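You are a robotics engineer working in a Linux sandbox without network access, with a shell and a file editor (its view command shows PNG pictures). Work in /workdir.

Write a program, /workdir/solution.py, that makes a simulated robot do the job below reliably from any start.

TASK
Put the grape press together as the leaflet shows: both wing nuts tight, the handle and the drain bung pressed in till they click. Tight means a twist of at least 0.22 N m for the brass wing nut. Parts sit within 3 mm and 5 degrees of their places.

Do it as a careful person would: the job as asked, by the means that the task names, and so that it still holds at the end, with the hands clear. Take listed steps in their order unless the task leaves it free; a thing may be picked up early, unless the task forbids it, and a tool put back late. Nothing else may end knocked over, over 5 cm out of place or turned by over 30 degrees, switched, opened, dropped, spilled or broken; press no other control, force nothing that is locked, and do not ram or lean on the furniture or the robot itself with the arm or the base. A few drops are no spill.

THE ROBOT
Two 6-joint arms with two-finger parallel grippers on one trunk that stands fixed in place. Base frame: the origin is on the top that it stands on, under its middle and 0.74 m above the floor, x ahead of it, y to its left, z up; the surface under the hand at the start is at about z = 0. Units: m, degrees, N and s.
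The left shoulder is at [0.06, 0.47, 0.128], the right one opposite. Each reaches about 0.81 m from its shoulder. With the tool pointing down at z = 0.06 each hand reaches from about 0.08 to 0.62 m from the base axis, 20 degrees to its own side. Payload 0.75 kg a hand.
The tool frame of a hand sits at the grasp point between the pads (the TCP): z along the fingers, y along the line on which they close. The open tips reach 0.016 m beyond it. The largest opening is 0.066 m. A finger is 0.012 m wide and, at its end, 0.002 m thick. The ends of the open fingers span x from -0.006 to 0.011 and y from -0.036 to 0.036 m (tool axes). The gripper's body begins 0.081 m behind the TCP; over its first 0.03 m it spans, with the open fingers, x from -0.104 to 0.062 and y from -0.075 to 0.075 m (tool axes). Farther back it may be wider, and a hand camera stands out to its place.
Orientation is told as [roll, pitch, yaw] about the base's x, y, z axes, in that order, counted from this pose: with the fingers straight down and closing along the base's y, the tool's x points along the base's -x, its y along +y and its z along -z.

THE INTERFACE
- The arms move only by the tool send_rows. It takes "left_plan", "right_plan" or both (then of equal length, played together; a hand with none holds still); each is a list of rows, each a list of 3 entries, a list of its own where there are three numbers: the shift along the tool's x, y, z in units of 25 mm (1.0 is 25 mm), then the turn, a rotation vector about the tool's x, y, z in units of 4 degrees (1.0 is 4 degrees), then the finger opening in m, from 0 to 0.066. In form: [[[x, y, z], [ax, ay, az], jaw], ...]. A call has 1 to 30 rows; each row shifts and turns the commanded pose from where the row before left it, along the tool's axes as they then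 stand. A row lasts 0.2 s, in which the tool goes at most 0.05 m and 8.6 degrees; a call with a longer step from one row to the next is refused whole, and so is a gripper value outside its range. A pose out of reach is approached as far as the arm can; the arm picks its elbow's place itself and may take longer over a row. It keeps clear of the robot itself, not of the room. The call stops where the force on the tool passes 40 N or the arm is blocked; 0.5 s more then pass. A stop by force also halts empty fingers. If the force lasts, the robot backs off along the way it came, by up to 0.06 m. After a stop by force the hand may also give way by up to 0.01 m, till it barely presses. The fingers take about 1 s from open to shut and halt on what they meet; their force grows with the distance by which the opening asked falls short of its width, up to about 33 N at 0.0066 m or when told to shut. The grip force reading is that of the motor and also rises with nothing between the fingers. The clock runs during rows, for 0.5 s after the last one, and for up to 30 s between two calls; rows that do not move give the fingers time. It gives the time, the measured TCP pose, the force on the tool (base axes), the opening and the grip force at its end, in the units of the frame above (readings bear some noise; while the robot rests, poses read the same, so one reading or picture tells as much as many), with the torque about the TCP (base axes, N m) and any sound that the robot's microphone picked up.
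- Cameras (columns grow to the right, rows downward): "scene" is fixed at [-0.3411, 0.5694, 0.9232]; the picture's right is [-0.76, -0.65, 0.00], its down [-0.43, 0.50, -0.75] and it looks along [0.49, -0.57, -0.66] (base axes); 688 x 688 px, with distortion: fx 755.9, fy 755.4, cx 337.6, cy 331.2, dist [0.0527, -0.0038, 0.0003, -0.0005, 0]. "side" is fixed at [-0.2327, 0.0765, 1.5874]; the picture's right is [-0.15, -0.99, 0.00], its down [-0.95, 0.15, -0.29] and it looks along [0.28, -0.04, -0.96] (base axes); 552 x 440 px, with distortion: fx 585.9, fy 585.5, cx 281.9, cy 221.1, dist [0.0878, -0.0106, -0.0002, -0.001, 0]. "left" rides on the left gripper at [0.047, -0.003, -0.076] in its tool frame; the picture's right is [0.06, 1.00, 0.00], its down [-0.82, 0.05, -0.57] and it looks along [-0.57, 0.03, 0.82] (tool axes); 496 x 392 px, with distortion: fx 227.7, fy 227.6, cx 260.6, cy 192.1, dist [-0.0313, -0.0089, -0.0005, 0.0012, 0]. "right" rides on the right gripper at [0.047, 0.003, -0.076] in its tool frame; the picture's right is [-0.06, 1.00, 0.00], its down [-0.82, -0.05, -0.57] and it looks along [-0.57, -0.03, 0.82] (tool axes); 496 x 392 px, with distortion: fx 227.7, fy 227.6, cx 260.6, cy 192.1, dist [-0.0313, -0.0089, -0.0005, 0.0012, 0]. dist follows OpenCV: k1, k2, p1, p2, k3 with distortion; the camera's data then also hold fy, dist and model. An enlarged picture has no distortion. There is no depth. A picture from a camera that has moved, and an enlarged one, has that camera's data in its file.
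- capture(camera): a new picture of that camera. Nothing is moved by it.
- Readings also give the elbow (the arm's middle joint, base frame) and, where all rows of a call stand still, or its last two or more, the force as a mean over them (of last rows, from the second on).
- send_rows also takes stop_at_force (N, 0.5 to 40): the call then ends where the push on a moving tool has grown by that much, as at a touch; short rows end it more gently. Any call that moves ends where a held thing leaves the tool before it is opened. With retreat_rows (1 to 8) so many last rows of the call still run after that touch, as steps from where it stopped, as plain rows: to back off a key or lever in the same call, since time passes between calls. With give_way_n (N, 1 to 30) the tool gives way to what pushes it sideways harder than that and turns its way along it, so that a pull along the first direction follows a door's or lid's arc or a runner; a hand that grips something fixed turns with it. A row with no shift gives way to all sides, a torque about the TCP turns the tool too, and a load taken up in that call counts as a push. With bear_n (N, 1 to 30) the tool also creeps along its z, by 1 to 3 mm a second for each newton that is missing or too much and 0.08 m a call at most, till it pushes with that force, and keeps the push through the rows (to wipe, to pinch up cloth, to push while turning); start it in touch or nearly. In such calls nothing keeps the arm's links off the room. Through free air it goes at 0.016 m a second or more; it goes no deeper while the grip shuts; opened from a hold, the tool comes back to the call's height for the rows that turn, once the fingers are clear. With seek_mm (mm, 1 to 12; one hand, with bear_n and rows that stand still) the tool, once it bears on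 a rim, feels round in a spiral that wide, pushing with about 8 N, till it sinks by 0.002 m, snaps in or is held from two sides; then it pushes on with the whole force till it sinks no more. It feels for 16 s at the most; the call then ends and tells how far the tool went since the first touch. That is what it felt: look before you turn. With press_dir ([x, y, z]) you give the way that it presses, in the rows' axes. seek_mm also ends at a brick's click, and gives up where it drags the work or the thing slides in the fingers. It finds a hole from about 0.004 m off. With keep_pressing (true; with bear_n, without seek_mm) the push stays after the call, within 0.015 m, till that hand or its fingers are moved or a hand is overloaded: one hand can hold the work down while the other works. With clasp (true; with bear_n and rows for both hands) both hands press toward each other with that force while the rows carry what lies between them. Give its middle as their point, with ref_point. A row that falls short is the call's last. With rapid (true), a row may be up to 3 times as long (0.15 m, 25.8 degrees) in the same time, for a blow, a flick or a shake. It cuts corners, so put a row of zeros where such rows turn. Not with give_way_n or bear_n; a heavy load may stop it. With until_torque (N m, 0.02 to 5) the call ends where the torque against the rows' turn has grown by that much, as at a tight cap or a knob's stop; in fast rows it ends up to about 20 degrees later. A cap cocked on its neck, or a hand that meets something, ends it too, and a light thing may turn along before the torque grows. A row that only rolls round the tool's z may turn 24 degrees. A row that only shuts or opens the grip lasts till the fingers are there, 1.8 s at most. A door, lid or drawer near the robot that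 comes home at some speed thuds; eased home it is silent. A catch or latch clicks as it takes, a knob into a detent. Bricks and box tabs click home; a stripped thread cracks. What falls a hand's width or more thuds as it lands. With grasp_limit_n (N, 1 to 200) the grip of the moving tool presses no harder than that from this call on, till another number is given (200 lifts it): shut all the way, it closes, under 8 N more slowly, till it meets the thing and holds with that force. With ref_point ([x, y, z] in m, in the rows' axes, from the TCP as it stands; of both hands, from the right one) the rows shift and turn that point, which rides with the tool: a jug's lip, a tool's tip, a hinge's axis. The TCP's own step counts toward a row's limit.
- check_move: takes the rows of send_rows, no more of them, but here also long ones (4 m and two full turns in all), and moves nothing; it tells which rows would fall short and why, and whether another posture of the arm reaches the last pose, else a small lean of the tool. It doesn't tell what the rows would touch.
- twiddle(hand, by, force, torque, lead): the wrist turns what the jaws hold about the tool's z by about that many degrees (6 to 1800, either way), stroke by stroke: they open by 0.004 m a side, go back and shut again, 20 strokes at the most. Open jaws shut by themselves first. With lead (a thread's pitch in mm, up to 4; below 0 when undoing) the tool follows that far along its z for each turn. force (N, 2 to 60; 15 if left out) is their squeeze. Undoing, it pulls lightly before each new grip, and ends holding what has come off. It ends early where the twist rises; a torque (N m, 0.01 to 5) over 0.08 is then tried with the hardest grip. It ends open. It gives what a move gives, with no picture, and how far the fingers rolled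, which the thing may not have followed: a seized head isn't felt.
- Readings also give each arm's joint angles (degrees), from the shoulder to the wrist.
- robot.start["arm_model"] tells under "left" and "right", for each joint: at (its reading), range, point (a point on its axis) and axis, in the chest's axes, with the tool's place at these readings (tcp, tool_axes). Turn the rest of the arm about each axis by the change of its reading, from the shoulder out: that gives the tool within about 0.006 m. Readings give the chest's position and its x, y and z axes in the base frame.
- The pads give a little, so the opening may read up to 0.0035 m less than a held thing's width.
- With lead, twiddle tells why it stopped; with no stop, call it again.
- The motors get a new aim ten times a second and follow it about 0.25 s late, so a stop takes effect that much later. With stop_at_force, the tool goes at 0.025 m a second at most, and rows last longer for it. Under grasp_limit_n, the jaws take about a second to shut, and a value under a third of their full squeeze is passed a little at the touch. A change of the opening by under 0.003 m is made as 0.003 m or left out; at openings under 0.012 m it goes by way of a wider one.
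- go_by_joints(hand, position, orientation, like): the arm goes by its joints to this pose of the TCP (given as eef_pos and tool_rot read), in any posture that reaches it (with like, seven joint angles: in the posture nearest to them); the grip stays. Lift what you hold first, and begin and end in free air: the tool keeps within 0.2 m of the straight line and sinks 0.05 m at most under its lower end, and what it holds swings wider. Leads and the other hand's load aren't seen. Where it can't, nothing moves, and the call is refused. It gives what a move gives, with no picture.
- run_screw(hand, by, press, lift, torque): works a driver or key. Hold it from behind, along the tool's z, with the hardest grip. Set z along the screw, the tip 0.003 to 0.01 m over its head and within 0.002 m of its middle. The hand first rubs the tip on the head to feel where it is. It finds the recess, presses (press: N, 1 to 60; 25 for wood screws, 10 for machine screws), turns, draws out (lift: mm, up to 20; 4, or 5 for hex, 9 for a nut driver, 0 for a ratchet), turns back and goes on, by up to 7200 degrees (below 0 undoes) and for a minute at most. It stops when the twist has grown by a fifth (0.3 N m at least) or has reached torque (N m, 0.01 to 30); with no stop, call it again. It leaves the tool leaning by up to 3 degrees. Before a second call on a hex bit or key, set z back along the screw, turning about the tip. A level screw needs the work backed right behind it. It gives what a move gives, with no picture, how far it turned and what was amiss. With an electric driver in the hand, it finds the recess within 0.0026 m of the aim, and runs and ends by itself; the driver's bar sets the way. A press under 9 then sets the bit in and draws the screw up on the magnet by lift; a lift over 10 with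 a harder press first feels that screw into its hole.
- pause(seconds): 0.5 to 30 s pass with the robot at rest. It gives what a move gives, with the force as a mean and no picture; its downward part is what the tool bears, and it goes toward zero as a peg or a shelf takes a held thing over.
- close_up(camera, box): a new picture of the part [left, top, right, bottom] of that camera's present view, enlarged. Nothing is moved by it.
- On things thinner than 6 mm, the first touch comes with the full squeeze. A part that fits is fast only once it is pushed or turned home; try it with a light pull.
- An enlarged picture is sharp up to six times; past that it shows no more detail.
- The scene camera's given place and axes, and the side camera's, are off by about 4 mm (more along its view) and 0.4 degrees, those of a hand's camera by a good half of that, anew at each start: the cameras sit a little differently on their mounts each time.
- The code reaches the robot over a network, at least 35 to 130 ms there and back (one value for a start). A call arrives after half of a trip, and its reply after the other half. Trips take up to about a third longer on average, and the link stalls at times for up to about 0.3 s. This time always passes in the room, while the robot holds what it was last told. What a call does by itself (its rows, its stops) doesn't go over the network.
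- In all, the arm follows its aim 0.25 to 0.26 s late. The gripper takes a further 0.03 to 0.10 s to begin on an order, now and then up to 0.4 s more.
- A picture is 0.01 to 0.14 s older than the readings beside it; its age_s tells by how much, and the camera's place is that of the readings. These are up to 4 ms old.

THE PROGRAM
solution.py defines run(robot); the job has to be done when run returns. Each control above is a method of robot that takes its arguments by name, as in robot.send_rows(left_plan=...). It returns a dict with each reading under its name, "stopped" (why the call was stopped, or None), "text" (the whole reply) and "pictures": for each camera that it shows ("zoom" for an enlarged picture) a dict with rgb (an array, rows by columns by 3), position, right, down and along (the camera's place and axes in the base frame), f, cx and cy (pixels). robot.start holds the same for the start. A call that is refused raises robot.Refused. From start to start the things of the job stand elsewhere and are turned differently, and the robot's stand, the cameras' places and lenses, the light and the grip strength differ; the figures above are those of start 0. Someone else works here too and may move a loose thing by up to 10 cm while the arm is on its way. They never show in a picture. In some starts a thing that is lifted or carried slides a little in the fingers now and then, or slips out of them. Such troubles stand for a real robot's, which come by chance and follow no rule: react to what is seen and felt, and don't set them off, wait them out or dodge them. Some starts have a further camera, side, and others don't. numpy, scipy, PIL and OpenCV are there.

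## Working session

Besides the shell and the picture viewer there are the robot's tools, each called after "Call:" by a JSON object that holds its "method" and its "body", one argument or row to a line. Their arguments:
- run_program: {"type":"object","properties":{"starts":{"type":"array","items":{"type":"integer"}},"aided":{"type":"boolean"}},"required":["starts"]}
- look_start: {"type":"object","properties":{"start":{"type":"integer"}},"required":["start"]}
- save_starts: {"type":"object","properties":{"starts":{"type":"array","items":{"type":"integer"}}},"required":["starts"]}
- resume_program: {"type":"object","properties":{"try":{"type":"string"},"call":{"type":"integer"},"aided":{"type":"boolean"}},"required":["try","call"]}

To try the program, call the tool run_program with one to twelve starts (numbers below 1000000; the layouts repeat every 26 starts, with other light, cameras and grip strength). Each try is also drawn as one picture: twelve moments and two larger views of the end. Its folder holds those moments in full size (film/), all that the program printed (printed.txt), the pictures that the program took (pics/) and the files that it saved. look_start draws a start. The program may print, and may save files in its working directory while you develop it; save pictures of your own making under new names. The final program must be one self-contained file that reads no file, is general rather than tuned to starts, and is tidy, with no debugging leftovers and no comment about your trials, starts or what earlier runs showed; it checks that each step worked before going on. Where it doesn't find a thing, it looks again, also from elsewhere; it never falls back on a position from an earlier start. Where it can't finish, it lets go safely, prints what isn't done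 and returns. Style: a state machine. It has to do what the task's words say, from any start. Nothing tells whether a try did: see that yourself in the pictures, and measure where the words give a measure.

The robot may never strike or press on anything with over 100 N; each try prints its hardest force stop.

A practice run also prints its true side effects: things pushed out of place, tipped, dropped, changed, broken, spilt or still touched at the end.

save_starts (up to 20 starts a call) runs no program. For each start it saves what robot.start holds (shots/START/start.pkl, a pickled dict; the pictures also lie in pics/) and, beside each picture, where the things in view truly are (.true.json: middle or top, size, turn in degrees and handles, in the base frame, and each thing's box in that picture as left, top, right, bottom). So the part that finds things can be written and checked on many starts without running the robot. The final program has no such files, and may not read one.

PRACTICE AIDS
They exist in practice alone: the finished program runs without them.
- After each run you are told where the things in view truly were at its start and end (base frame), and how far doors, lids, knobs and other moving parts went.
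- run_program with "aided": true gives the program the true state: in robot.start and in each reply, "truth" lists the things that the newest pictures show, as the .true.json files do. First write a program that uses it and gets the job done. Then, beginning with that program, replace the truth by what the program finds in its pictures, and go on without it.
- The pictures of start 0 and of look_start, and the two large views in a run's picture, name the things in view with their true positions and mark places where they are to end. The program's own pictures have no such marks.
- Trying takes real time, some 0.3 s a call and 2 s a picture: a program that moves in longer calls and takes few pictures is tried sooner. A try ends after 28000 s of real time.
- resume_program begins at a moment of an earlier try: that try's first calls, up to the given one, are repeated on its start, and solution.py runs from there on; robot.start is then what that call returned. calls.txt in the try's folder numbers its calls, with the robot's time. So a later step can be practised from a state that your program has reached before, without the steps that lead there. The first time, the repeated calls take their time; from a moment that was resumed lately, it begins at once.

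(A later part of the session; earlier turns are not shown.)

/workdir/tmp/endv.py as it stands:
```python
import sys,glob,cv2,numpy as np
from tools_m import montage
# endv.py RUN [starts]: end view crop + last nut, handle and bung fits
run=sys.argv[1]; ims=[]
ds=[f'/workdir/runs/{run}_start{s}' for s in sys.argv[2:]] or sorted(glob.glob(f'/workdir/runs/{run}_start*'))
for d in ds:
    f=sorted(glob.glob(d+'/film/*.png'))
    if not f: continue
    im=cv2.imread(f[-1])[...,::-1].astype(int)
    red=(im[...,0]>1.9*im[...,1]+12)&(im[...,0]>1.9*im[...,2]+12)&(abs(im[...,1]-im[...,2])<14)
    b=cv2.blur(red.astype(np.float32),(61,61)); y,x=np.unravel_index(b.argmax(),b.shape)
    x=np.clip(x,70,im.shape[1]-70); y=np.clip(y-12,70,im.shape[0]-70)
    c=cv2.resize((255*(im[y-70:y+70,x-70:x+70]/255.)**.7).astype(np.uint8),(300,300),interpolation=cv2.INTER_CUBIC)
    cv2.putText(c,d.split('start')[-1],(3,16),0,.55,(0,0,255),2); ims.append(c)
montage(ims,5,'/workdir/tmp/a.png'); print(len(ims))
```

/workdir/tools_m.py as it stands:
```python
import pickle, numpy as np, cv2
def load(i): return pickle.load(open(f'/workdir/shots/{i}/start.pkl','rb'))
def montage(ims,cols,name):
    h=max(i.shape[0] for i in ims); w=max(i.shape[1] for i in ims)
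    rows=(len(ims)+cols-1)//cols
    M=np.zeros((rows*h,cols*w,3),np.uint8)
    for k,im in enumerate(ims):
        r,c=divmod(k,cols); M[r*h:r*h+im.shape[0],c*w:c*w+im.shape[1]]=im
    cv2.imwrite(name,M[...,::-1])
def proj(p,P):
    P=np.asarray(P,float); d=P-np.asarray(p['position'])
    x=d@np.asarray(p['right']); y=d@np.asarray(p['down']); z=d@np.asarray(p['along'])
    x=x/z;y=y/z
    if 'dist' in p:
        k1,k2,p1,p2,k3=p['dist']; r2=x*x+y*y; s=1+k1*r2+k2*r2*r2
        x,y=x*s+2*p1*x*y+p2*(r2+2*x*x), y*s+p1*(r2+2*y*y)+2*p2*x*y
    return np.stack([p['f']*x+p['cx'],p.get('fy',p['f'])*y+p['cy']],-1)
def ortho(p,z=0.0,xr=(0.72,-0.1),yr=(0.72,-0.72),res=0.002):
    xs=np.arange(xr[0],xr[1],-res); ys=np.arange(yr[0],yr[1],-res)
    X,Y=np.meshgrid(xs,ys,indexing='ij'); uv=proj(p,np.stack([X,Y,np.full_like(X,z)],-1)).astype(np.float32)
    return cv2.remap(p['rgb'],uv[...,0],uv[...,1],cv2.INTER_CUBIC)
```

```bash
cd /workdir && ./py tmp/endv.py 054; for d in runs/054_start*; do echo $d $(grep -E ' tight ' $d/log.txt | cut -d' ' -f4 | tr '\n' ' ') snaps $(grep -c 'heard: snap' $d/log.txt); done; ./lg 054_start192 170 | awk '/== eared/{f=1} f' | head -42
```

```text
10
runs/054_start173 0.39 0.40 snaps 2
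runs/054_start174 0.40 0.38 snaps 2
runs/054_start181 0.28 0.37 snaps 2
runs/054_start183 0.42 0.36 snaps 2
runs/054_start186 0.36 0.37 snaps 2
runs/054_start189 0.27 0.38 snaps 2
runs/054_start190 0.34 0.47 snaps 2
runs/054_start192 0.31 0.38 snaps 2
runs/054_start193 0.31 0.38 snaps 2
runs/054_start196 0.39 0.38 snaps 2
307 612 == eared hoop left grip 3 4.27 [0.41 0.09 0.  ] [ 0.3  -0.1   0.12]
310 620 refit eared hoop [0.3 0.5 0.4|0.1 0.1 -0.0] 0.74 700
312 624 at [-0.6 0.0 2.3|-0.1 0.1 0.1] q [ -55.51   19.68  116.18   64.77   39.03 -109.21]
316 630 shut [0.0 0.4 1.4|0.1 -0.1 -0.0] 42.00 31.40
319 636 hold eared hoop [-0.4 0.4 0.3|0.4 -0.1 0.0] 0.76 617 w 42.00
321 638 base [0.8 0.6 0.5|-0.0 0.1 -0.1] 0.38 86
324 642 unsettled [-0.6 -1.3 4.8|0.1 -0.1 -0.3] [0.2 1.0 -0.9|0.0 -0.1 0.2] [0.4 -1.8 0.2|0.2 0.1 -0.1] [1.4 -1.0 -1.6|0.2 -0.4 0.0] [ 0.05 -0.2   0.33  0.03 -0.05 -0.55]
324 642 over [1.6 -0.9 66.5|0.2 -0.4 0.0]
325 644 gate [0.7 0.3 -3.0|-0.1 -0.2 0.1]
326 644 hold eared hoop [9.6 1.7 11.3|-4.9 0.1 3.9] 0.70 700 w 41.50
327 647 !! send_rows stopped in row 8 (left hand): the held thing left the tool; cmd=meas [] [73.3, 88.3] 
328 647 SETBACK insert eared hoop stopped in row 8 (left hand): the held thing left the tool;  ['lower', 'bring', 'line']
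331 648 snap held left [ 0.3 -0.   0.2] w 15.50
335 652 snap recover left [0.27 0.   0.23] w 23.50
350 678 search eared hoop 0.00 [(0.21, array([ 0.35, -0.09,  0.01]), array([0., 0., 1.])), (0.16, array([0.27, 0.05, 0.01]), array([-0.,  0.,  1.])), (0.14, array([0.42, 
350 678 search eared hoop 0.13 [(0.36, array([ 0.3 , -0.1 ,  0.14]), array([ 0., -0.,  1.]))]
352 682 refit eared hoop [-6.2 -3.0 -0.2|-0.2 0.1 -1.3] 0.09 467 0.20
353 682 refit eared hoop [-5.3 -2.6 -1.0|0.0 -1.8 -1.3] 0.07 443 0.23
356 688 refit eared hoop [-1.6 0.0 0.4|-0.3 -0.5 -0.6] 0.03 700 0.03
357 688 refit eared hoop [-0.0 4.5 -1.5|1.7 -7.5 -1.3] 0.03 700 0.03
360 695 refit eared hoop [-0.5 16.4 0.1|1.3 -1.0 3.2] 0.21 183 0.27
361 695 refit eared hoop [0.1 7.2 -0.4|-15.3 -1.5 -1.6] 0.23 191 0.20
390 740 search eared hoop 0.00 [(0.3, array([0.05, 0.52, 0.01]), array([-0., -0.,  1.])), (0.25, array([0.09, 0.63, 0.01]), array([ 0., -0.,  1.])), (0.25, array([ 0.05, 
390 740 search eared hoop 0.13 [(0.35, array([ 0.3 , -0.1 ,  0.14]), array([-0., -0.,  1.]))]
392 746 refit eared hoop [6.7 -16.9 -0.3|-0.3 -1.2 -1.7] 0.10 700 0.09
393 746 refit eared hoop [4.3 -16.1 2.2|-7.0 4.9 -0.2] 0.10 700 0.10
396 755 refit eared hoop [-2.9 5.3 -0.8|-1.5 0.1 -0.1] 0.05 700 0.05
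397 755 refit eared hoop [-1.9 -0.5 -3.8|-13.4 1.1 -0.4] 0.06 700 0.08
400 764 refit eared hoop [7.1 -3.1 -1.5|-0.2 -0.2 0.3] 0.08 700 0.08
401 764 refit eared hoop [6.1 -3.2 -7.4|1.0 4.7 1.6] 0.09 700 0.12
404 772 refit eared hoop [-0.6 0.3 -0.2|0.6 -0.3 1.0] 0.06 700 0.06
405 772 refit eared hoop [-0.5 0.6 0.6|0.3 -7.4 0.5] 0.06 700 0.12
408 780 refit eared hoop [-2.9 3.8 0.1|-0.6 0.3 -2.1] 0.07 700 0.07
409 780 refit eared hoop [1.3 2.6 8.3|1.1 -1.4 0.3] 0.07 700 0.07
410 784 SETBACK search eared hoop the eared hoop is not to be found []
414 787 snap recover right [ 0.3  -0.44  0.39] w 66.00
430 811 search eared hoop 0.00 [(0.23, array([ 0.36, -0.1 ,  0.01]), array([-0., -0.,  1.])), (0.19, array([ 0.28, -0.13,  0.01]), array([0., 0., 1.])), (0.18, array([ 0.
430 811 search eared hoop 0.13 [(0.34, array([ 0.3 , -0.11,  0.14]), array([-0.,  0.,  1.]))]
432 815 refit eared hoop [1.3 0.5 0.4|0.2 0.2 1.4] 0.05 665 0.13
433 815 refit eared hoop [5.2 -2.9 -3.3|-5.7 3.0 -1.3] 0.05 700 0.22
436 822 refit eared hoop [-1.4 1.1 -0.0|0.5 -0.6 -0.6] 0.03 700 0.03
437 822 refit eared hoop [-0.8 1.2 6.9|3.2 -4.6 -0.1] 0.02 700 0.03
```

View /workdir/tmp/a.png

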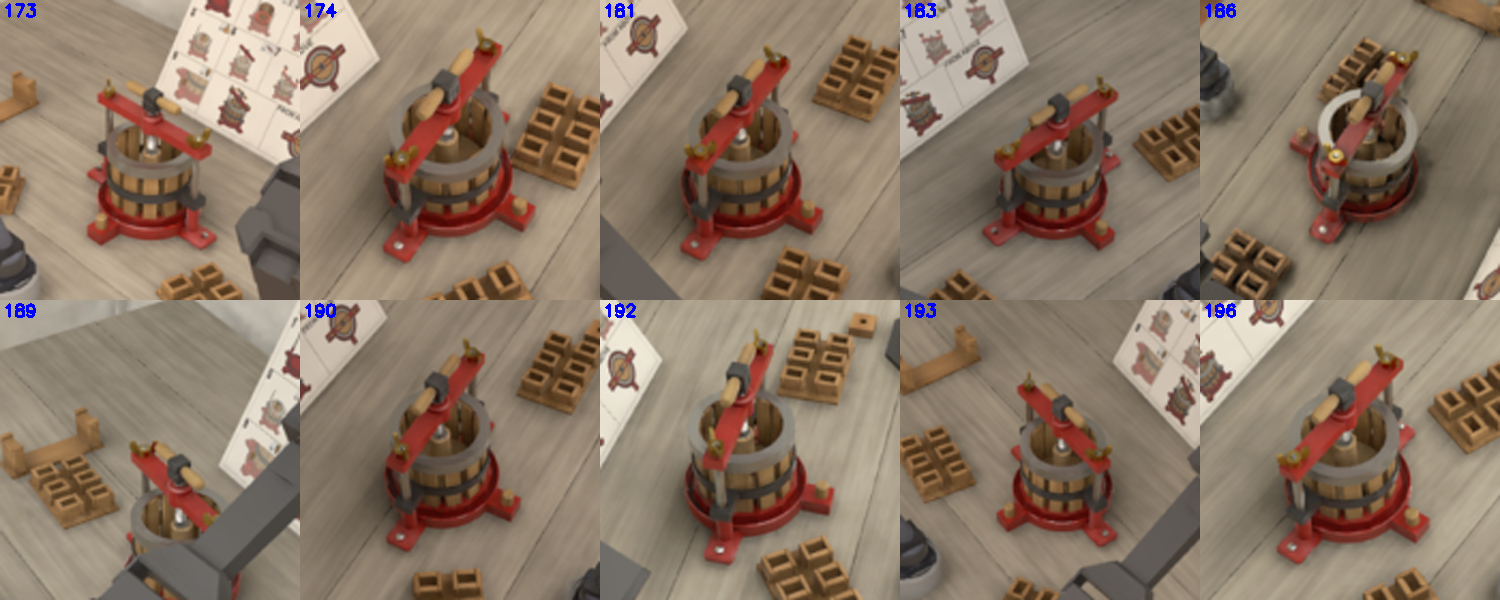

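```bash
cd /workdir && wc -l src/* && ls
```

```text
   118 src/a_geom.py
   145 src/b_mesh.py
   275 src/c_parts.py
   340 src/d_vision.py
   354 src/e_arm.py
   173 src/f_space.py
   184 src/g_find.py
   139 src/h_cell.py
   214 src/i_plan.py
   228 src/j_hands.py
   570 src/k_job.py
  2740 total
__pycache__
build.py
core.py
dev.py
dims.py
ed.py
hooks.py
kin0.py
lg
mv.py
mv2.py
pics
py
runs
sb
shots
solution.py
src
start0
tmp
tools_m.py
x_1.py
x_10.py
x_11.py
x_12.py
x_13.py
x_14.py
x_15.py
x_16.py
x_17.py
x_18.py
x_19.py
x_2.py
x_20.py
x_3.py
x_4.py
x_5.py
x_6.py
x_7.py
x_8.py
x_9.py
x_all.py
x_drop.py
x_look.py
x_probe.py
x_set.py
x_steps.py
x_survey.py
```

```bash
cd /workdir && cat src/k_job.py
```

```text
# ---------------------------------------------------------------- the state machine

SEATS = SLOTS + [HOOP_SEAT, TOP_SEAT, FOLLOWER_SEAT, BEAM_SEAT] + NUT_SEATS + [HANDLE_SEAT, BUNG_SEAT]
SEARCH_STEPS = [(0, 0), (0, 0)] + [(r * math.cos(2.4 * k), r * math.sin(2.4 * k)) for k, r in enumerate(np.linspace(1.2, 3, 10))]
LEDGES = [(STAVE, STAVE_TOP_Z), (BEAM, SHOULDER_Z + 16)]      # parts of the press on which a dropped part may land
TIGHT = 0.22        # N m
PATIENCE = 15       # setbacks and detours at one seat


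class Job(Hands):
    """Each state is a method that returns the next state."""

    def __init__(self, robot):
        super().__init__(robot)
        self.state, self.seat, self.plan, self.finished = "look", None, None, []
        self.setbacks = self.mishaps = self.pressings = 0

    def step(self):
        try:
            self.state = getattr(self, self.state)()
        except (Setback, Stopped, self.robot.Refused) as trouble:
            print(f"Setback in {self.state}: {trouble}"[:70])
            LOG('SETBACK', self.state, self.seat and self.seat.name, str(trouble)[:60], [f.name for f in traceback.extract_tb(trouble.__traceback__)][2:5])  #D
            self.setbacks += 1
            self.state = "recover" if self.setbacks < PATIENCE + 6 else "done" if self.state == "stop" else "stop"

    def open_seats(self):
        return [seat for seat in SEATS if seat not in self.finished]

    @property
    def part(self):
        """The part that is at the present seat."""
        return next((thing for thing in self.things if thing.seat is self.seat), None)

    def seated_pose(self, part):
        """The pose that a part has when it is home, turned as near as may be to the one it has."""
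        T = self.base.T @ part.seat.T
        if part.kind is NUT or not part.kind.turns:
            return T @ flat_pose(0, 0, yaw_of(inverse(T) @ part.T))
        return min(part.kind.alike(T), key=lambda T: norm(offset(T, part.T)[3:]))

    def look(self):
        self.rise()
        self.go_high(self.arms[1], self.home(self.arms[1]))
        self.survey(SURVEY_SPOTS)
        for arm in self.arms:
            arm.white = np.median([picture.white for picture in self.pictures if picture.arm is arm], 0)
        self.find_base()
        for arm in self.arms:
            self.calibrate(arm)
            self.go_high(arm, self.home(arm))
        self.find_things()
        LOG('found', [(t.kind.name, t.centre.round(3).tolist()) for t in self.things if t.kind is not STAVE])  #D
        SAVE(self, 'found')  #D
        return "choose"

    def choose(self):
        seats = self.open_seats()
        if not seats or self.setbacks > PATIENCE:
            return "stop"
        if self.lost:
            return "search"
        self.seat, self.plan = seats[0], None
        if self.part:
            return "reach_nut" if self.seat.kind is NUT else "press"
        if not self.loose(self.seat.kind):
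            raise Setback(f"no {self.seat.kind.name} was found")
        for seat in seats:
            for thing in self.loose(seat.kind) if seat.kind is not self.seat.kind else ():
                if self.crowds(thing) if seat is BEAM_SEAT else self.will_be_shut_in(thing):
                    self.plan, _ = self.relay(thing, self.leaves(seat, self.solids(thing)), self.spots, 8)
                    if self.plan:
                        return "take"
        self.plan, leaves = self.share_out([seat for seat in seats if seat.kind is self.seat.kind])
        thing, cost = self.plan.thing, self.plan.cost
        least = cheapest(leaves).cost + cheapest(self.takes(thing)).cost
        for tight in (False, True):
            if cost > max(6, least + (9 if tight else 2)):
                first, both = self.relay(thing, leaves, self.tight_spots if tight else self.spots)
                if first and both + 2 < cost:
                    self.plan, cost = first, both
        if self.plan.cost >= NEVER:
            self.plan = self.pick_up(thing, self.takes(thing))
        if self.plan.cost >= NEVER:
            self.lose(thing, thing.centre)
            raise Setback(f"no way to take the {thing.kind.name}")
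        return "take"

    def take(self):
        plan = self.plan
        arm, thing, grip = plan.arm, plan.thing, plan.grip
        LOG('==', self.seat.name if plan.rest is None else 'relay ' + plan.thing.kind.name, plan.arm.hand, 'grip', plan.thing.kind.grips.index(plan.grip), plan.cost, plan.take.T[:3, 3], plan.leave.T is not None and plan.leave.T[:3, 3])  #D
        thing.failures.update({(arm, grip): 1.0, arm: 0.5})
        balls = carried_balls(thing.kind, inverse(grip.T), grip.width)
        if any_path(arm, plan.take.lifted, plan.leave.lifted, balls, self.solids(thing)) is None:
            self.attempts[self.seat, arm, grip] += 2 * (plan.rest is None)
            raise Setback(f"no free path for the {thing.kind.name}")
        self.mishaps = 0
        self.grasp(arm, thing, grip, plan.take)
        self.attempts[self.seat, arm, grip] += plan.rest is None
        return self.errand()

    def errand(self):
        """The state that deals with the part in the hand."""
        return "set_aside" if self.plan.leave.T is None or self.mishaps > 2 else "insert" if self.plan.rest is None else "put_down"

    def has_slid(self):
        """Looks at the held part, and tells whether it sits too far off for the plan to hold good."""
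        self.see_hold(self.arm)
        slip = offset(self.plan.grip.T, inverse(self.hold))
        return norm(slip[:3]) > 8 * MM or norm(slip[3:]) > 10 * DEG

    def put_down(self):
        arm, stop = self.plan.arm, self.plan.leave
        for arrived in (False, True):
            with contextlib.suppress(Setback):
                if self.has_slid():
                    return "set_aside"
            if not arrived:
                self.go(arm, self.posture_for(arm, raised(stop.T, LIFT), stop.lifted))
        self.bring(arm, raised(stop.T, 5 * MM), 0.3)
        left = self.bring(arm, raised(stop.T, -4 * MM), 0.12, learn=False)
        LOG('down', left * 1e3)  #D
        self.let_go(arm, self.plan.grip.opening)
        self.plan.thing.T = self.plan.rest
        self.plan.thing.failures.clear()
        self.setbacks += 1
        return "choose"

    def insert(self):
        arm, stop, seat = self.plan.arm, self.plan.leave, self.seat
        in_base = inverse(self.base.T) @ stop.T
        path = self.route(arm, stop.lifted)
        path = path[:self.open_view(arm, path) + 1]
        arm.clicked, self.pressings = False, 0
        for aside in SEARCH_STEPS:
            self.travel(arm, path)
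            if self.has_slid() or seat.kind is NUT and arm.width < 37.5 * MM:
                return "replan"
            self.go(arm, self.posture_for(arm, raised(stop.T, seat.lift), stop.lifted))
            goal = self.see_press(arm, stop.T[:3, 3] if seat.kind in (NUT, BUNG) else None) @ in_base
            goal = pose(goal[:3, 3], stop.T[:3, :3])
            if (self.plug if seat is BUNG_SEAT else self.lower)(arm, seat, goal, np.r_[aside, 0] * MM):
                return "start_thread" if seat.kind is NUT else "release"
            self.bring(arm, raised(goal, seat.lift), 0.3, learn=False)
            path = self.route(arm, path[-1])
        self.mishaps += 3
        raise Setback(f"the {seat.name} does not go in")

    def replan(self):
        """Suits the way into the seat to how the part now sits in the fingers."""
        plan = self.plan
        plan.grip = plan.grip.at(inverse(self.hold))
        stop = self.leave(plan.arm, plan.grip, self.seat, self.solids(self.held))
        LOG('replan', stop.cost)  #D
        if stop.cost > 6 or self.seat.kind is NUT:
            return "set_aside"
        plan.leave = stop
        return "insert"

    def lower(self, arm, seat, goal, aside):
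        """Lowers the held part past each height at which it may catch; tells whether it got all the way down."""
        points = place(self.hold, seat.kind.balls[:, :3])
        err = lambda: f6(offset(goal, arm.tool @ self.hold))  #D
        arm.settle(raised(shifted(goal, aside), seat.gates[0] + 3 * MM) @ inverse(self.hold), points, 0.6 * MM,
                   *((5, 0.15) if seat.kind is NUT else ()))
        LOG('over', err())  #D
        for gate in seat.gates:
            if gate is not seat.gates[0]:
                self.bring(arm, raised(goal, gate + 3 * MM), 0.25, learn=False)
                LOG('above %.0f' % (gate * 1e3), err())  #D
            if not self.pass_gate(arm, seat, shifted(raised(goal, gate), aside)):
                return False
        if seat.slide:
            return True
        if seat is FOLLOWER_SEAT:
            self.bring(arm, raised(goal, 4 * MM), 0.2, learn=False)
            arm.settle(raised(goal, 2 * MM) @ inverse(self.hold), points, 0.8 * MM, 2)
            return self.bring(arm, raised(goal, -1 * MM), 0.12, learn=False) < 5 * MM
        left = self.bring(arm, raised(goal, -3 * MM), 0.2, learn=False) - 3 * MM
        LOG('down', err())  #D
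        return left < 4 * MM or seat.clicks

    def pass_gate(self, arm, seat, gate):
        """Works the held part down past the pose `gate`, swaying it where it catches."""
        err = lambda: f6(offset(gate, arm.tool @ self.hold))  #D
        bursts, force, sway = {STAVE: (0, 0, 0), NUT: (1, 2, 2.5 * MM)}.get(seat.kind, (3, 3, 4.5 * MM))
        self.bring(arm, raised(gate, -(5 if seat.kind is STAVE else 4) * MM), 0.12, learn=False)
        LOG('gate', err())  #D
        hold = self.hold
        for burst in range(bursts + 1):
            if bursts:
                self.see_hold(arm)
            height = self.height_over(arm, gate)
            if -3 * MM < height < -1.2 * MM:
                height = self.bring(arm, raised(gate, -7 * MM), 0.12, learn=False) - 6 * MM
                LOG('more', err())  #D
            wedged = seat is BEAM_SEAT and norm(offset(hold, self.hold)[[3, 5]]) > 1.5 * DEG
            if height < -3 * MM or burst == bursts or wedged:
                beside = norm(offset(gate, arm.tool @ self.hold)[:2])
                return height < -3 * MM and (seat.kind is not NUT or beside < 4 * MM)
            arm.push = -UP * force, self.hold[:3, 3]
            with contextlib.suppress(Stopped):
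                arm.sway_to(raised(gate, -1 * MM) @ inverse(self.hold), self.hold[:3, 3], sway, sway / 0.17 * bool(seat.kind.turns))
            arm.push = None
            LOG('sway', err())  #D

    def plug(self, arm, seat, goal, aside):
        """Feels for the spout's top beside the drain, then tries the drain; tells whether the bung sank into it."""
        rim, points = raised(goal, seat.gates[0]), place(self.hold, BUNG.balls[:, :3])

        def touch(T):
            self.bring(arm, raised(T, 5 * MM), 0.25)
            arm.settle(raised(T, 4 * MM) @ inverse(self.hold), points, 0.5 * MM, 4, 0.25)
            LOG('over', f6(offset(T, arm.tool @ self.hold)))  #D
            self.bring(arm, raised(T, -7 * MM), 0.1, learn=False)
            LOG('touch', f6(offset(T, arm.tool @ self.hold)))  #D
            return (arm.tool @ self.hold - T)[2, 3]
        beside = shifted(rim, self.base.T[:3, :3] @ (-9 * MM, 7 * MM * arm.side, 0))
        top = touch(beside)
        self.bring(arm, raised(beside, 5 * MM), 0.25, learn=False)
        ray = rim[:3, 3] - arm.camera(arm.reading)[:3, 3]
        sank = touch(shifted(rim, aside + ray / ray[2] * top)) < -1.5 * MM
        SNAP(self, 'plug')  #D
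        if sank:
            self.lean_on(arm, 6)
        return sank

    def lean_on(self, arm, force):
        """Lets the hand bear down from where it is, till its next move."""
        arm.push = -UP * force, PINCH * MM
        arm.follow([arm.q, arm.q], learn=False)
        arm.push = None

    def release(self):
        part = self.held
        self.let_go(self.arm, self.plan.grip.release)
        part.seat = self.seat
        if not self.seat.clicks:
            part.T = self.seated_pose(part)
        return "check"

    def refit_in_seat(self, arm, part):
        """Fits a part that may have come to rest anywhere on the way down to its seat."""
        home, top = self.seated_pose(part), self.seat.slide + self.seat.gates[-1]
        self.refit(arm, part, 1.5, 1.5, 2, [raised(home, z) for z in np.arange(0, min(top, 0.07) + MM, 0.012)])

    def check(self):
        """Looks whether the part is home, and has it pressed down if it stands too high."""
        arm, part = self.arm, self.part
        self.refit_in_seat(arm, part)
        home, points = self.seated_pose(part), part.kind.balls[:, :3]
        high = (place(part.T, points) - place(home, points))[:, 2].max()
        LOG('seated', f6(offset(home, part.T)), 'high', high * 1e3, arm.clicked)  #D
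        if self.pressings < 4 and (high > 2.8 * MM or self.seat.clicks and not arm.clicked):
            return "press"
        if high > 2.8 * MM and not arm.clicked:
            part.seat = None
            raise Setback(f"the {self.seat.name} stands too high")
        if self.seat is TOP_SEAT and self.pressings < 5 and norm((part.T - home)[:2, 3]) > 1.7 * MM:
            return "centre"
        part.T = home
        return self.finish()

    def finish(self):
        self.finished.append(self.seat)
        self.setbacks = 0
        return "choose"

    def centre(self):
        """Pinches the top hoop's rim and moves it, with the staves that lean under it, over the middle of the base."""
        part, self.pressings = self.part, self.pressings + 2
        home, solids = self.seated_pose(part), self.solids(part, *self.all(STAVE))
        poses = [T for T in TOP.alike(home) if abs(T[:2, 0] @ unit((part.T - home)[:2, 3])) > 0.8]
        arm, grip, stop = min(((arm, grip, best_stop(arm, grip, poses, 0.005, solids, grip.opening, grip.cost))
                               for arm, grip in self.ways(TOP)), key=lambda way: way[2].cost)
        if stop.cost >= NEVER:
            return "check"
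        self.move(arm, stop.back, grip.opening)
        self.refit(arm, part, 1.5, 1.5, 2)
        tool, aside = shifted(stop.T @ grip.T, -0.7 * MM * stop.T[:3, 0]), (part.T - home)[:3, 3] * (1, 1, 0)
        self.line(arm, shifted(tool, aside))
        arm.settle(shifted(tool, aside), PINCH[None] * MM, 0.8 * MM)
        arm.set_jaw(0)
        LOG('centre', arm.hand, aside * 1e3, f6(offset(tool, arm.tool)), 'w', arm.width * 1e3)  #D
        arm.settle(tool, PINCH[None] * MM, 0.6 * MM)
        LOG('centred', f6(offset(tool, arm.tool)))  #D
        arm.set_jaw(grip.opening)
        self.line(arm, stop.T @ grip.T @ pose(-Z * BACK_OFF), 0.4)
        return "check"

    def way_to_press(self, part):
        """The arm, the grip and the stop with which to press a part home where it stands highest."""
        home, solids, ways = self.seated_pose(part), self.solids(part), []
        for arm, grip in itertools.product(self.arms, part.kind.presses):
            point = place(grip.T, grip.pinch)
            rises = [(T, (place(part.T @ inverse(home) @ T, point) - place(T, point))[2]) for T in part.kind.alike(home)]
            most = max(rise for _, rise in rises)
            poses = [T for T, rise in rises if rise > most - 1.5 * MM]
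            surcharge = grip.cost + self.attempts[self.seat, arm, grip]
            ways.append((arm, grip, best_stop(arm, grip, poses, max(0.0, most) + LIFT, solids, grip.opening, surcharge, 0.01)))
        return min(ways, key=lambda way: way[2].cost)

    def press(self):
        """Presses the part down with the shut fingertips, or with a grip on it."""
        part = self.part
        arm, grip, stop = self.way_to_press(part)
        if stop.cost >= NEVER:
            part.seat = None if self.setbacks > 1 else part.seat
            raise Setback(f"no way to press the {part.kind.name}")
        LOG('press', arm.hand, part.kind.presses.index(grip), stop.cost, stop.at / DEG)  #D
        self.attempts[self.seat, arm, grip] += 0.3
        arm.clicked, before = self.arm.clicked, part.T
        self.move(arm, stop.lifted, grip.opening)
        self.open_to_look(arm)
        self.refit_in_seat(arm, part)
        if abs(part.T[2, 3] - before[2, 3]) > 8 * MM:
            return "check"
        arm.set_jaw(grip.opening)
        home = stop.T @ grip.T
        tool = shifted(home, place(part.T @ inverse(self.seated_pose(part)) @ home, grip.pinch) - place(home, grip.pinch))
        self.line(arm, raised(tool, 5 * MM))
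        arm.settle(raised(tool, 0 if grip.width else 4 * MM), grip.pinch[None])
        arm.set_jaw(0)
        self.pressings += 1
        with contextlib.suppress(Stopped):
            if self.seat.clicks:
                self.press_to_click(arm, tool, grip.pinch)
            else:
                self.push_down(arm, tool, (tool - home)[2, 3] + 4 * MM)
        arm.push = None
        if grip.width:
            arm.follow([arm.q, arm.q], learn=False, relax=False)
            arm.set_jaw(grip.opening)
        self.line(arm, raised(tool, LIFT), learn=False)
        self.open_to_look(arm)
        return "check"

    def push_down(self, arm, tool, depth):
        """Lowers the tool step by step for as long as the part under it gives way."""
        for down in np.linspace(0, depth, 2 + int(depth / 0.01))[1:]:
            self.line(arm, raised(tool, -down), 0.15, learn=False)
            LOG('push', down * 1e3, f6(offset(raised(tool, -down), arm.tool)), 'w', arm.width * 1e3)  #D
            if (arm.tool - tool)[2, 3] + down > 9 * MM:
                break

    def press_to_click(self, arm, tool, tip):
        self.line(arm, raised(tool, -1 * MM), 0.12, learn=False)
        q = arm.solve(tool, arm.q)
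        for force in (range(6, 34, 3), (9, 18, 27, 36), (10, 25, 44))[min(self.pressings - 1, 2)]:
            arm.push = -UP * force, tip
            arm.track(np.array([q, q]), learn=False, relax=False, sinking=True)
            LOG(force, (place(arm.tool, tip) - place(tool, tip)) * 1e3, arm.force)  #D
            if arm.clicked:
                break

    # wing nuts

    def start_thread(self):
        """Gives the nut on its stud a first half turn, unless the hand leans too much for that, and lets it go."""
        arm, nut = self.arm, self.held
        upright = arm.tool[2, 2] < -math.cos(7 * DEG)
        self.lean_on(arm, 2)
        axis, before = place(arm.tool, self.hold[:3, 3]), arm.q[5]
        if upright:
            arm.roll(STROKE, 10 * DEG)
        self.let_go(arm, OPEN, 0 if upright else NUT_BACK_OFF)
        nut.seat, nut.T = self.seat, flat_pose(*axis[:2], yaw_of(nut.T), axis[2])
        if not upright:
            return "reach_nut"
        arm.roll(before - arm.q[5], 20 * DEG)
        return "screw"

    def over_nut(self, arm, nut):
        """The posture in which a stroke begins: upright, or leaning a little where the arm is stretched."""
        T = flat_pose(*nut.T[:2, 3], yaw_of(nut.T), nut.T[2, 3])
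        pinch, outward = place(T, Z * 13 * MM), unit((T[:3, 3] - arm.shoulder) * (1, 1, 0))
        for lean in range(5):
            leaning = pose(pinch, turn(np.cross(outward, UP) * lean * DEG)) @ pose(-pinch)
            found = [q for alike in NUT.alike(T) for q in arm.postures(leaning @ alike @ NUT.grips[0].T) if q[4] > 0]
            if found and (found[0][2] > 50 * DEG or lean == 4):
                return min(found, key=lambda q: q[5])
        raise Setback("the wing nut is out of reach")

    def reach_nut(self):
        nut = self.part
        arm = min(self.arms, key=lambda arm: abs(norm(nut.T[:2, 3] - arm.shoulder[:2]) - 0.4))
        q = self.over_nut(arm, nut)
        self.move(arm, arm.solve(arm.forward(q) @ pose(-Z * NUT_BACK_OFF * 1.5), q), OPEN)
        return "screw"

    def screw(self):
        arm, nut = self.arm, self.part
        friction, heights = [], []
        for _ in range(24):
            known = nut.T
            self.refit(arm, nut, 1.5, 1.0)
            if heights and norm((nut.T - known)[:2, 3]) > 4 * MM:
                nut.T = pose(known[:3, 3], nut.T[:3, :3])
                raise Setback("the hand has been pushed off the wing nut")
            heights.append(nut.T[2, 3] - self.seated_pose(nut)[2, 3])
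            LOG('nut', f6(offset(self.seated_pose(nut), nut.T)))  #D
            if len(heights) > 9 and min(heights[-2:]) > max(heights[-10:-6]) - 1 * MM:
                break
            q = self.over_nut(arm, nut)
            arm.follow([arm.q, q], 0.6)
            loose = heights[-1] > self.seat.slide - 2.5 * MM
            arm.settle(arm.forward(q), tolerance=1.0 * MM, tries=6 if loose else 2, height=0.3)
            arm.set_jaw(0)
            if arm.width < 0.034:
                raise Setback("the fingers missed the wings")
            if heights[-1] > self.seat.slide - 1.2 * MM:
                self.lean_on(arm, 2)
            before = arm.q[5]
            stopped = arm.roll(min(STROKE, JOINT_MAX[5] - arm.reading[5]), 10 * DEG, until_torque=0.15)
            LOG('rolled %.0f' % ((arm.q[5] - before) / DEG), 'twist', arm.twist, arm.force, 'w', arm.width * 1e3, 'q3', arm.q[2] / DEG)  #D
            twist = self.tighten(arm) - np.median(friction or [0.1]) if stopped else 0.0
            friction += [] if stopped else [arm.twist]
            nut.T = spun(nut.T, nut.T[:3, 3], before - arm.q[5])
            arm.set_jaw(OPEN)
            if twist > TIGHT + 0.04:
                self.refit(arm, nut, 1.5, 1.0)
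                LOG('tight', twist, f6(offset(self.seated_pose(nut), nut.T)))  #D
                if nut.T[2, 3] - self.seated_pose(nut)[2, 3] < 2.5 * MM:
                    nut.T = self.seated_pose(nut)
                    self.line(arm, arm.tool @ pose(-Z * NUT_BACK_OFF), 0.4)
                    return self.finish()
            arm.roll(before - arm.q[5], 20 * DEG)
        raise Setback(f"the {self.seat.name} does not get tight")

    def tighten(self, arm):
        """Turns on in small steps while the twist grows, and tells the most that it came to."""
        twists = [-1.0]
        for _ in range(9):
            arm.roll(2 * DEG, 1 * DEG)
            twists.append(arm.twist)
            if twists[-1] > 2 * TIGHT or TIGHT < twists[-1] < max(twists[:-1]) + 0.01:
                break
        LOG('twists', np.array(twists[1:]), arm.width * 1e3)  #D
        return max(twists)

    # setbacks

    def recover(self):
        """Gets the hand clear, and goes on with what it holds or sets that aside."""
        arm = self.arm
        arm.push = None
        if not self.things:
            return "look"
        if self.held:
            arm.set_jaw(0)
            SNAP(self, 'held')  #D
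            if arm.width < 2 * MM or arm.dropped:
                self.lose(self.held, arm.tool[:3, 3])
        if not self.held:
            arm.set_jaw(max(arm.jaw, arm.width + 8 * MM))
            self.back_off(arm, -arm.tool[:3, 2])
            SNAP(self, 'recover')  #D
            return "choose"
        self.mishaps += 1
        T, seat = arm.tool @ self.hold, self.base.T @ self.seat.T
        depth = seat[2, 3] + self.seat.slide + self.seat.lift - T[2, 3]
        if norm((T - seat)[:2, 3]) < 15 * MM and depth > 0:
            self.bring(arm, raised(T, depth), 0.25, learn=False)
        else:
            self.back_off(arm, UP)
        return self.errand()

    def set_aside(self):
        """Finds the held part a free place on the bench; where the hand is in the way, it is let go from just above."""
        arm, thing, options = self.arm, self.held, []
        kind, grip, solids = thing.kind, self.plan.grip.at(inverse(self.hold)), self.solids(thing)
        handy = arm.shoulder[:2] + (0.28, -0.1 * arm.side) + np.random.uniform(-0.05, 0.05, 2)
        for rise, (rank, (rest, tip)) in itertools.product(np.array([0, 6, 14, 26]) * MM, enumerate(kind.set_downs)):
            if not clears_bench(kind, grip, raised(rest @ tip, rise)):
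                continue
            spots = sorted(self.spots(thing, (rest, tip), 0.025), key=lambda spot: norm(spot[0][:2, 3] - handy))
            surcharge = rank + 3 * (rest is not kind.rests[0]) + rise / 0.003
            for index, (T, _) in enumerate(spots[:200]):
                stop = best_stop(arm, grip, kind.alike(raised(T @ tip, rise)), LIFT, solids, grip.opening, surcharge)
                options.append(Transfer(arm, thing, grip, Stop(0, lifted=arm.q), stop, T))
                if cheapest(options).leave.cost < 1.5 + index / 20:
                    break
            if options and cheapest(options).leave.cost < 6:
                break
        if not options or cheapest(options).cost >= NEVER:
            raise Setback(f"no place for the {kind.name}")
        self.plan, self.mishaps = cheapest(options), 0
        LOG('aside', self.plan.leave.cost, self.plan.leave.T[:3, 3])  #D
        return "put_down"

    def search(self):
        """Looks for a lost thing around where it was last seen, then all over the bench."""
        thing, near = self.lost[0]
        for arm in self.arms:
            self.move(arm, self.home(arm), OPEN)
        rounds, guesses, self.pictures = [(SURVEY_SPOTS, BENCH)], [], []
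        if near is not None:
            rounds.insert(0, ([near[:2] + 0.09 * d[:2] for d in around(4)], (near[:2] - 0.2, near[:2] + 0.2)))
            guesses = [thing.T] + [self.base.T @ self.seat.T] * (thing.kind is self.seat.kind)
        for targets, area in rounds:
            self.survey(np.add(targets, np.random.uniform(-0.03, 0.03, np.shape(targets))))
            KEEP(self, thing, near)  #D
            poses = self.likely_poses(thing.kind, area) + guesses
            while poses:
                apart = [norm((place(T, thing.kind.centre) - place(poses[0], thing.kind.centre))[:2]) for T in poses]
                if self.confirm(thing, [T for T, distance in zip(poses, apart) if distance < 0.015]):
                    return "choose"
                poses = [T for T, distance in zip(poses, apart) if distance >= 0.015]
            guesses = []
        self.setbacks += 3
        raise Setback(f"the {thing.kind.name} is not to be found")

    def likely_poses(self, kind, area):
        """Where the present pictures seem to show a stray part: on an area of the bench, or on top of the press."""
        views, middle, poses = [self.view(picture) for picture in self.pictures], self.base.T[:2, 3], []
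        ledges = [z * MM for other, z in LEDGES if any(thing.seat for thing in self.all(other))]
        for level, bounds in [(0.0, area)] + [(z, (middle - 0.12, middle + 0.12)) for z in ledges]:
            survey = Survey(views, bounds)
            for other in self.things:
                if not level or other.kind is kind or not (other.seat or other is self.base):
                    survey.explain(other.kind.mesh, other.T)
            found = survey.find(kind, [raised(rest, level) for rest in kind.all_rests])
            LOG('search', kind.name, level, [(round(score, 2), place(T, kind.centre), T[:3, 2]) for score, T in found if score])  #D
            poses += [T for score, T in found if score > (0.4 if level else 0.2)]
        return poses

    def confirm(self, thing, poses):
        """Looks closely whether a lost thing lies in one of some poses at one place, or askew there, and notes it if so."""
        guess, fit = Thing(thing.kind, poses[0]), Fit(poses[0])
        arm = self.arm = self.arms[int(guess.centre[1] < 0)]
        if self.hover(arm, guess.centre):
            flipped = [spun(T, place(T, thing.kind.centre), math.pi) for T in poses[1:] if abs(T[2, 2]) < 0.7]
            fit = self.sight(arm, guess, 6, 1.5, 1.2, poses[1:] + flipped, enough=1)
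            if fit.share < 0.5:
                askew = self.sight(arm, guess, 6, 7, 8 if thing.kind.radius > 0.04 else 2, poses[1:] + flipped, enough=1)
                fit = askew if askew.share > fit.share + 0.07 else fit
        self.go_high(arm, self.home(arm))
        if fit.share < 0.4 or fit.count < 100:
            return False
        low = place(fit.T, thing.kind.mesh.corners)[:, 2].min()
        guess.T = raised(fit.T, -low * (low < 4 * MM))
        if self.seat and thing.kind is self.seat.kind and norm((fit.T - self.base.T @ self.seat.T)[:2, 3]) < 6 * MM:
            guess.seat = self.seat
        self.things.append(guess)
        self.lost.pop(0)
        return True

    def stop(self):
        """Sets down what a hand may still hold, and takes both hands clear."""
        if self.held:
            arm = self.arm
            path = arm.straight(arm.q, raised(arm.tool, -place(arm.tool @ self.hold, self.held.kind.balls[:, :3])[:, 2].min()))
            with contextlib.suppress(Stopped):
                arm.follow(path or [arm.q, arm.q], 0.15, stop_at_force=20)
            self.let_go(arm, OPEN)
        for arm in self.arms[::-1] if self.arm is self.arms[1] else self.arms:
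            self.arm = arm
            self.go(arm, self.home(arm), OPEN)
        return "done"


def run(robot):
    job = Job(robot)
    while job.state != "done":
        job.step()
    for seat in job.open_seats():
        print("Not done:", seat.name)
```

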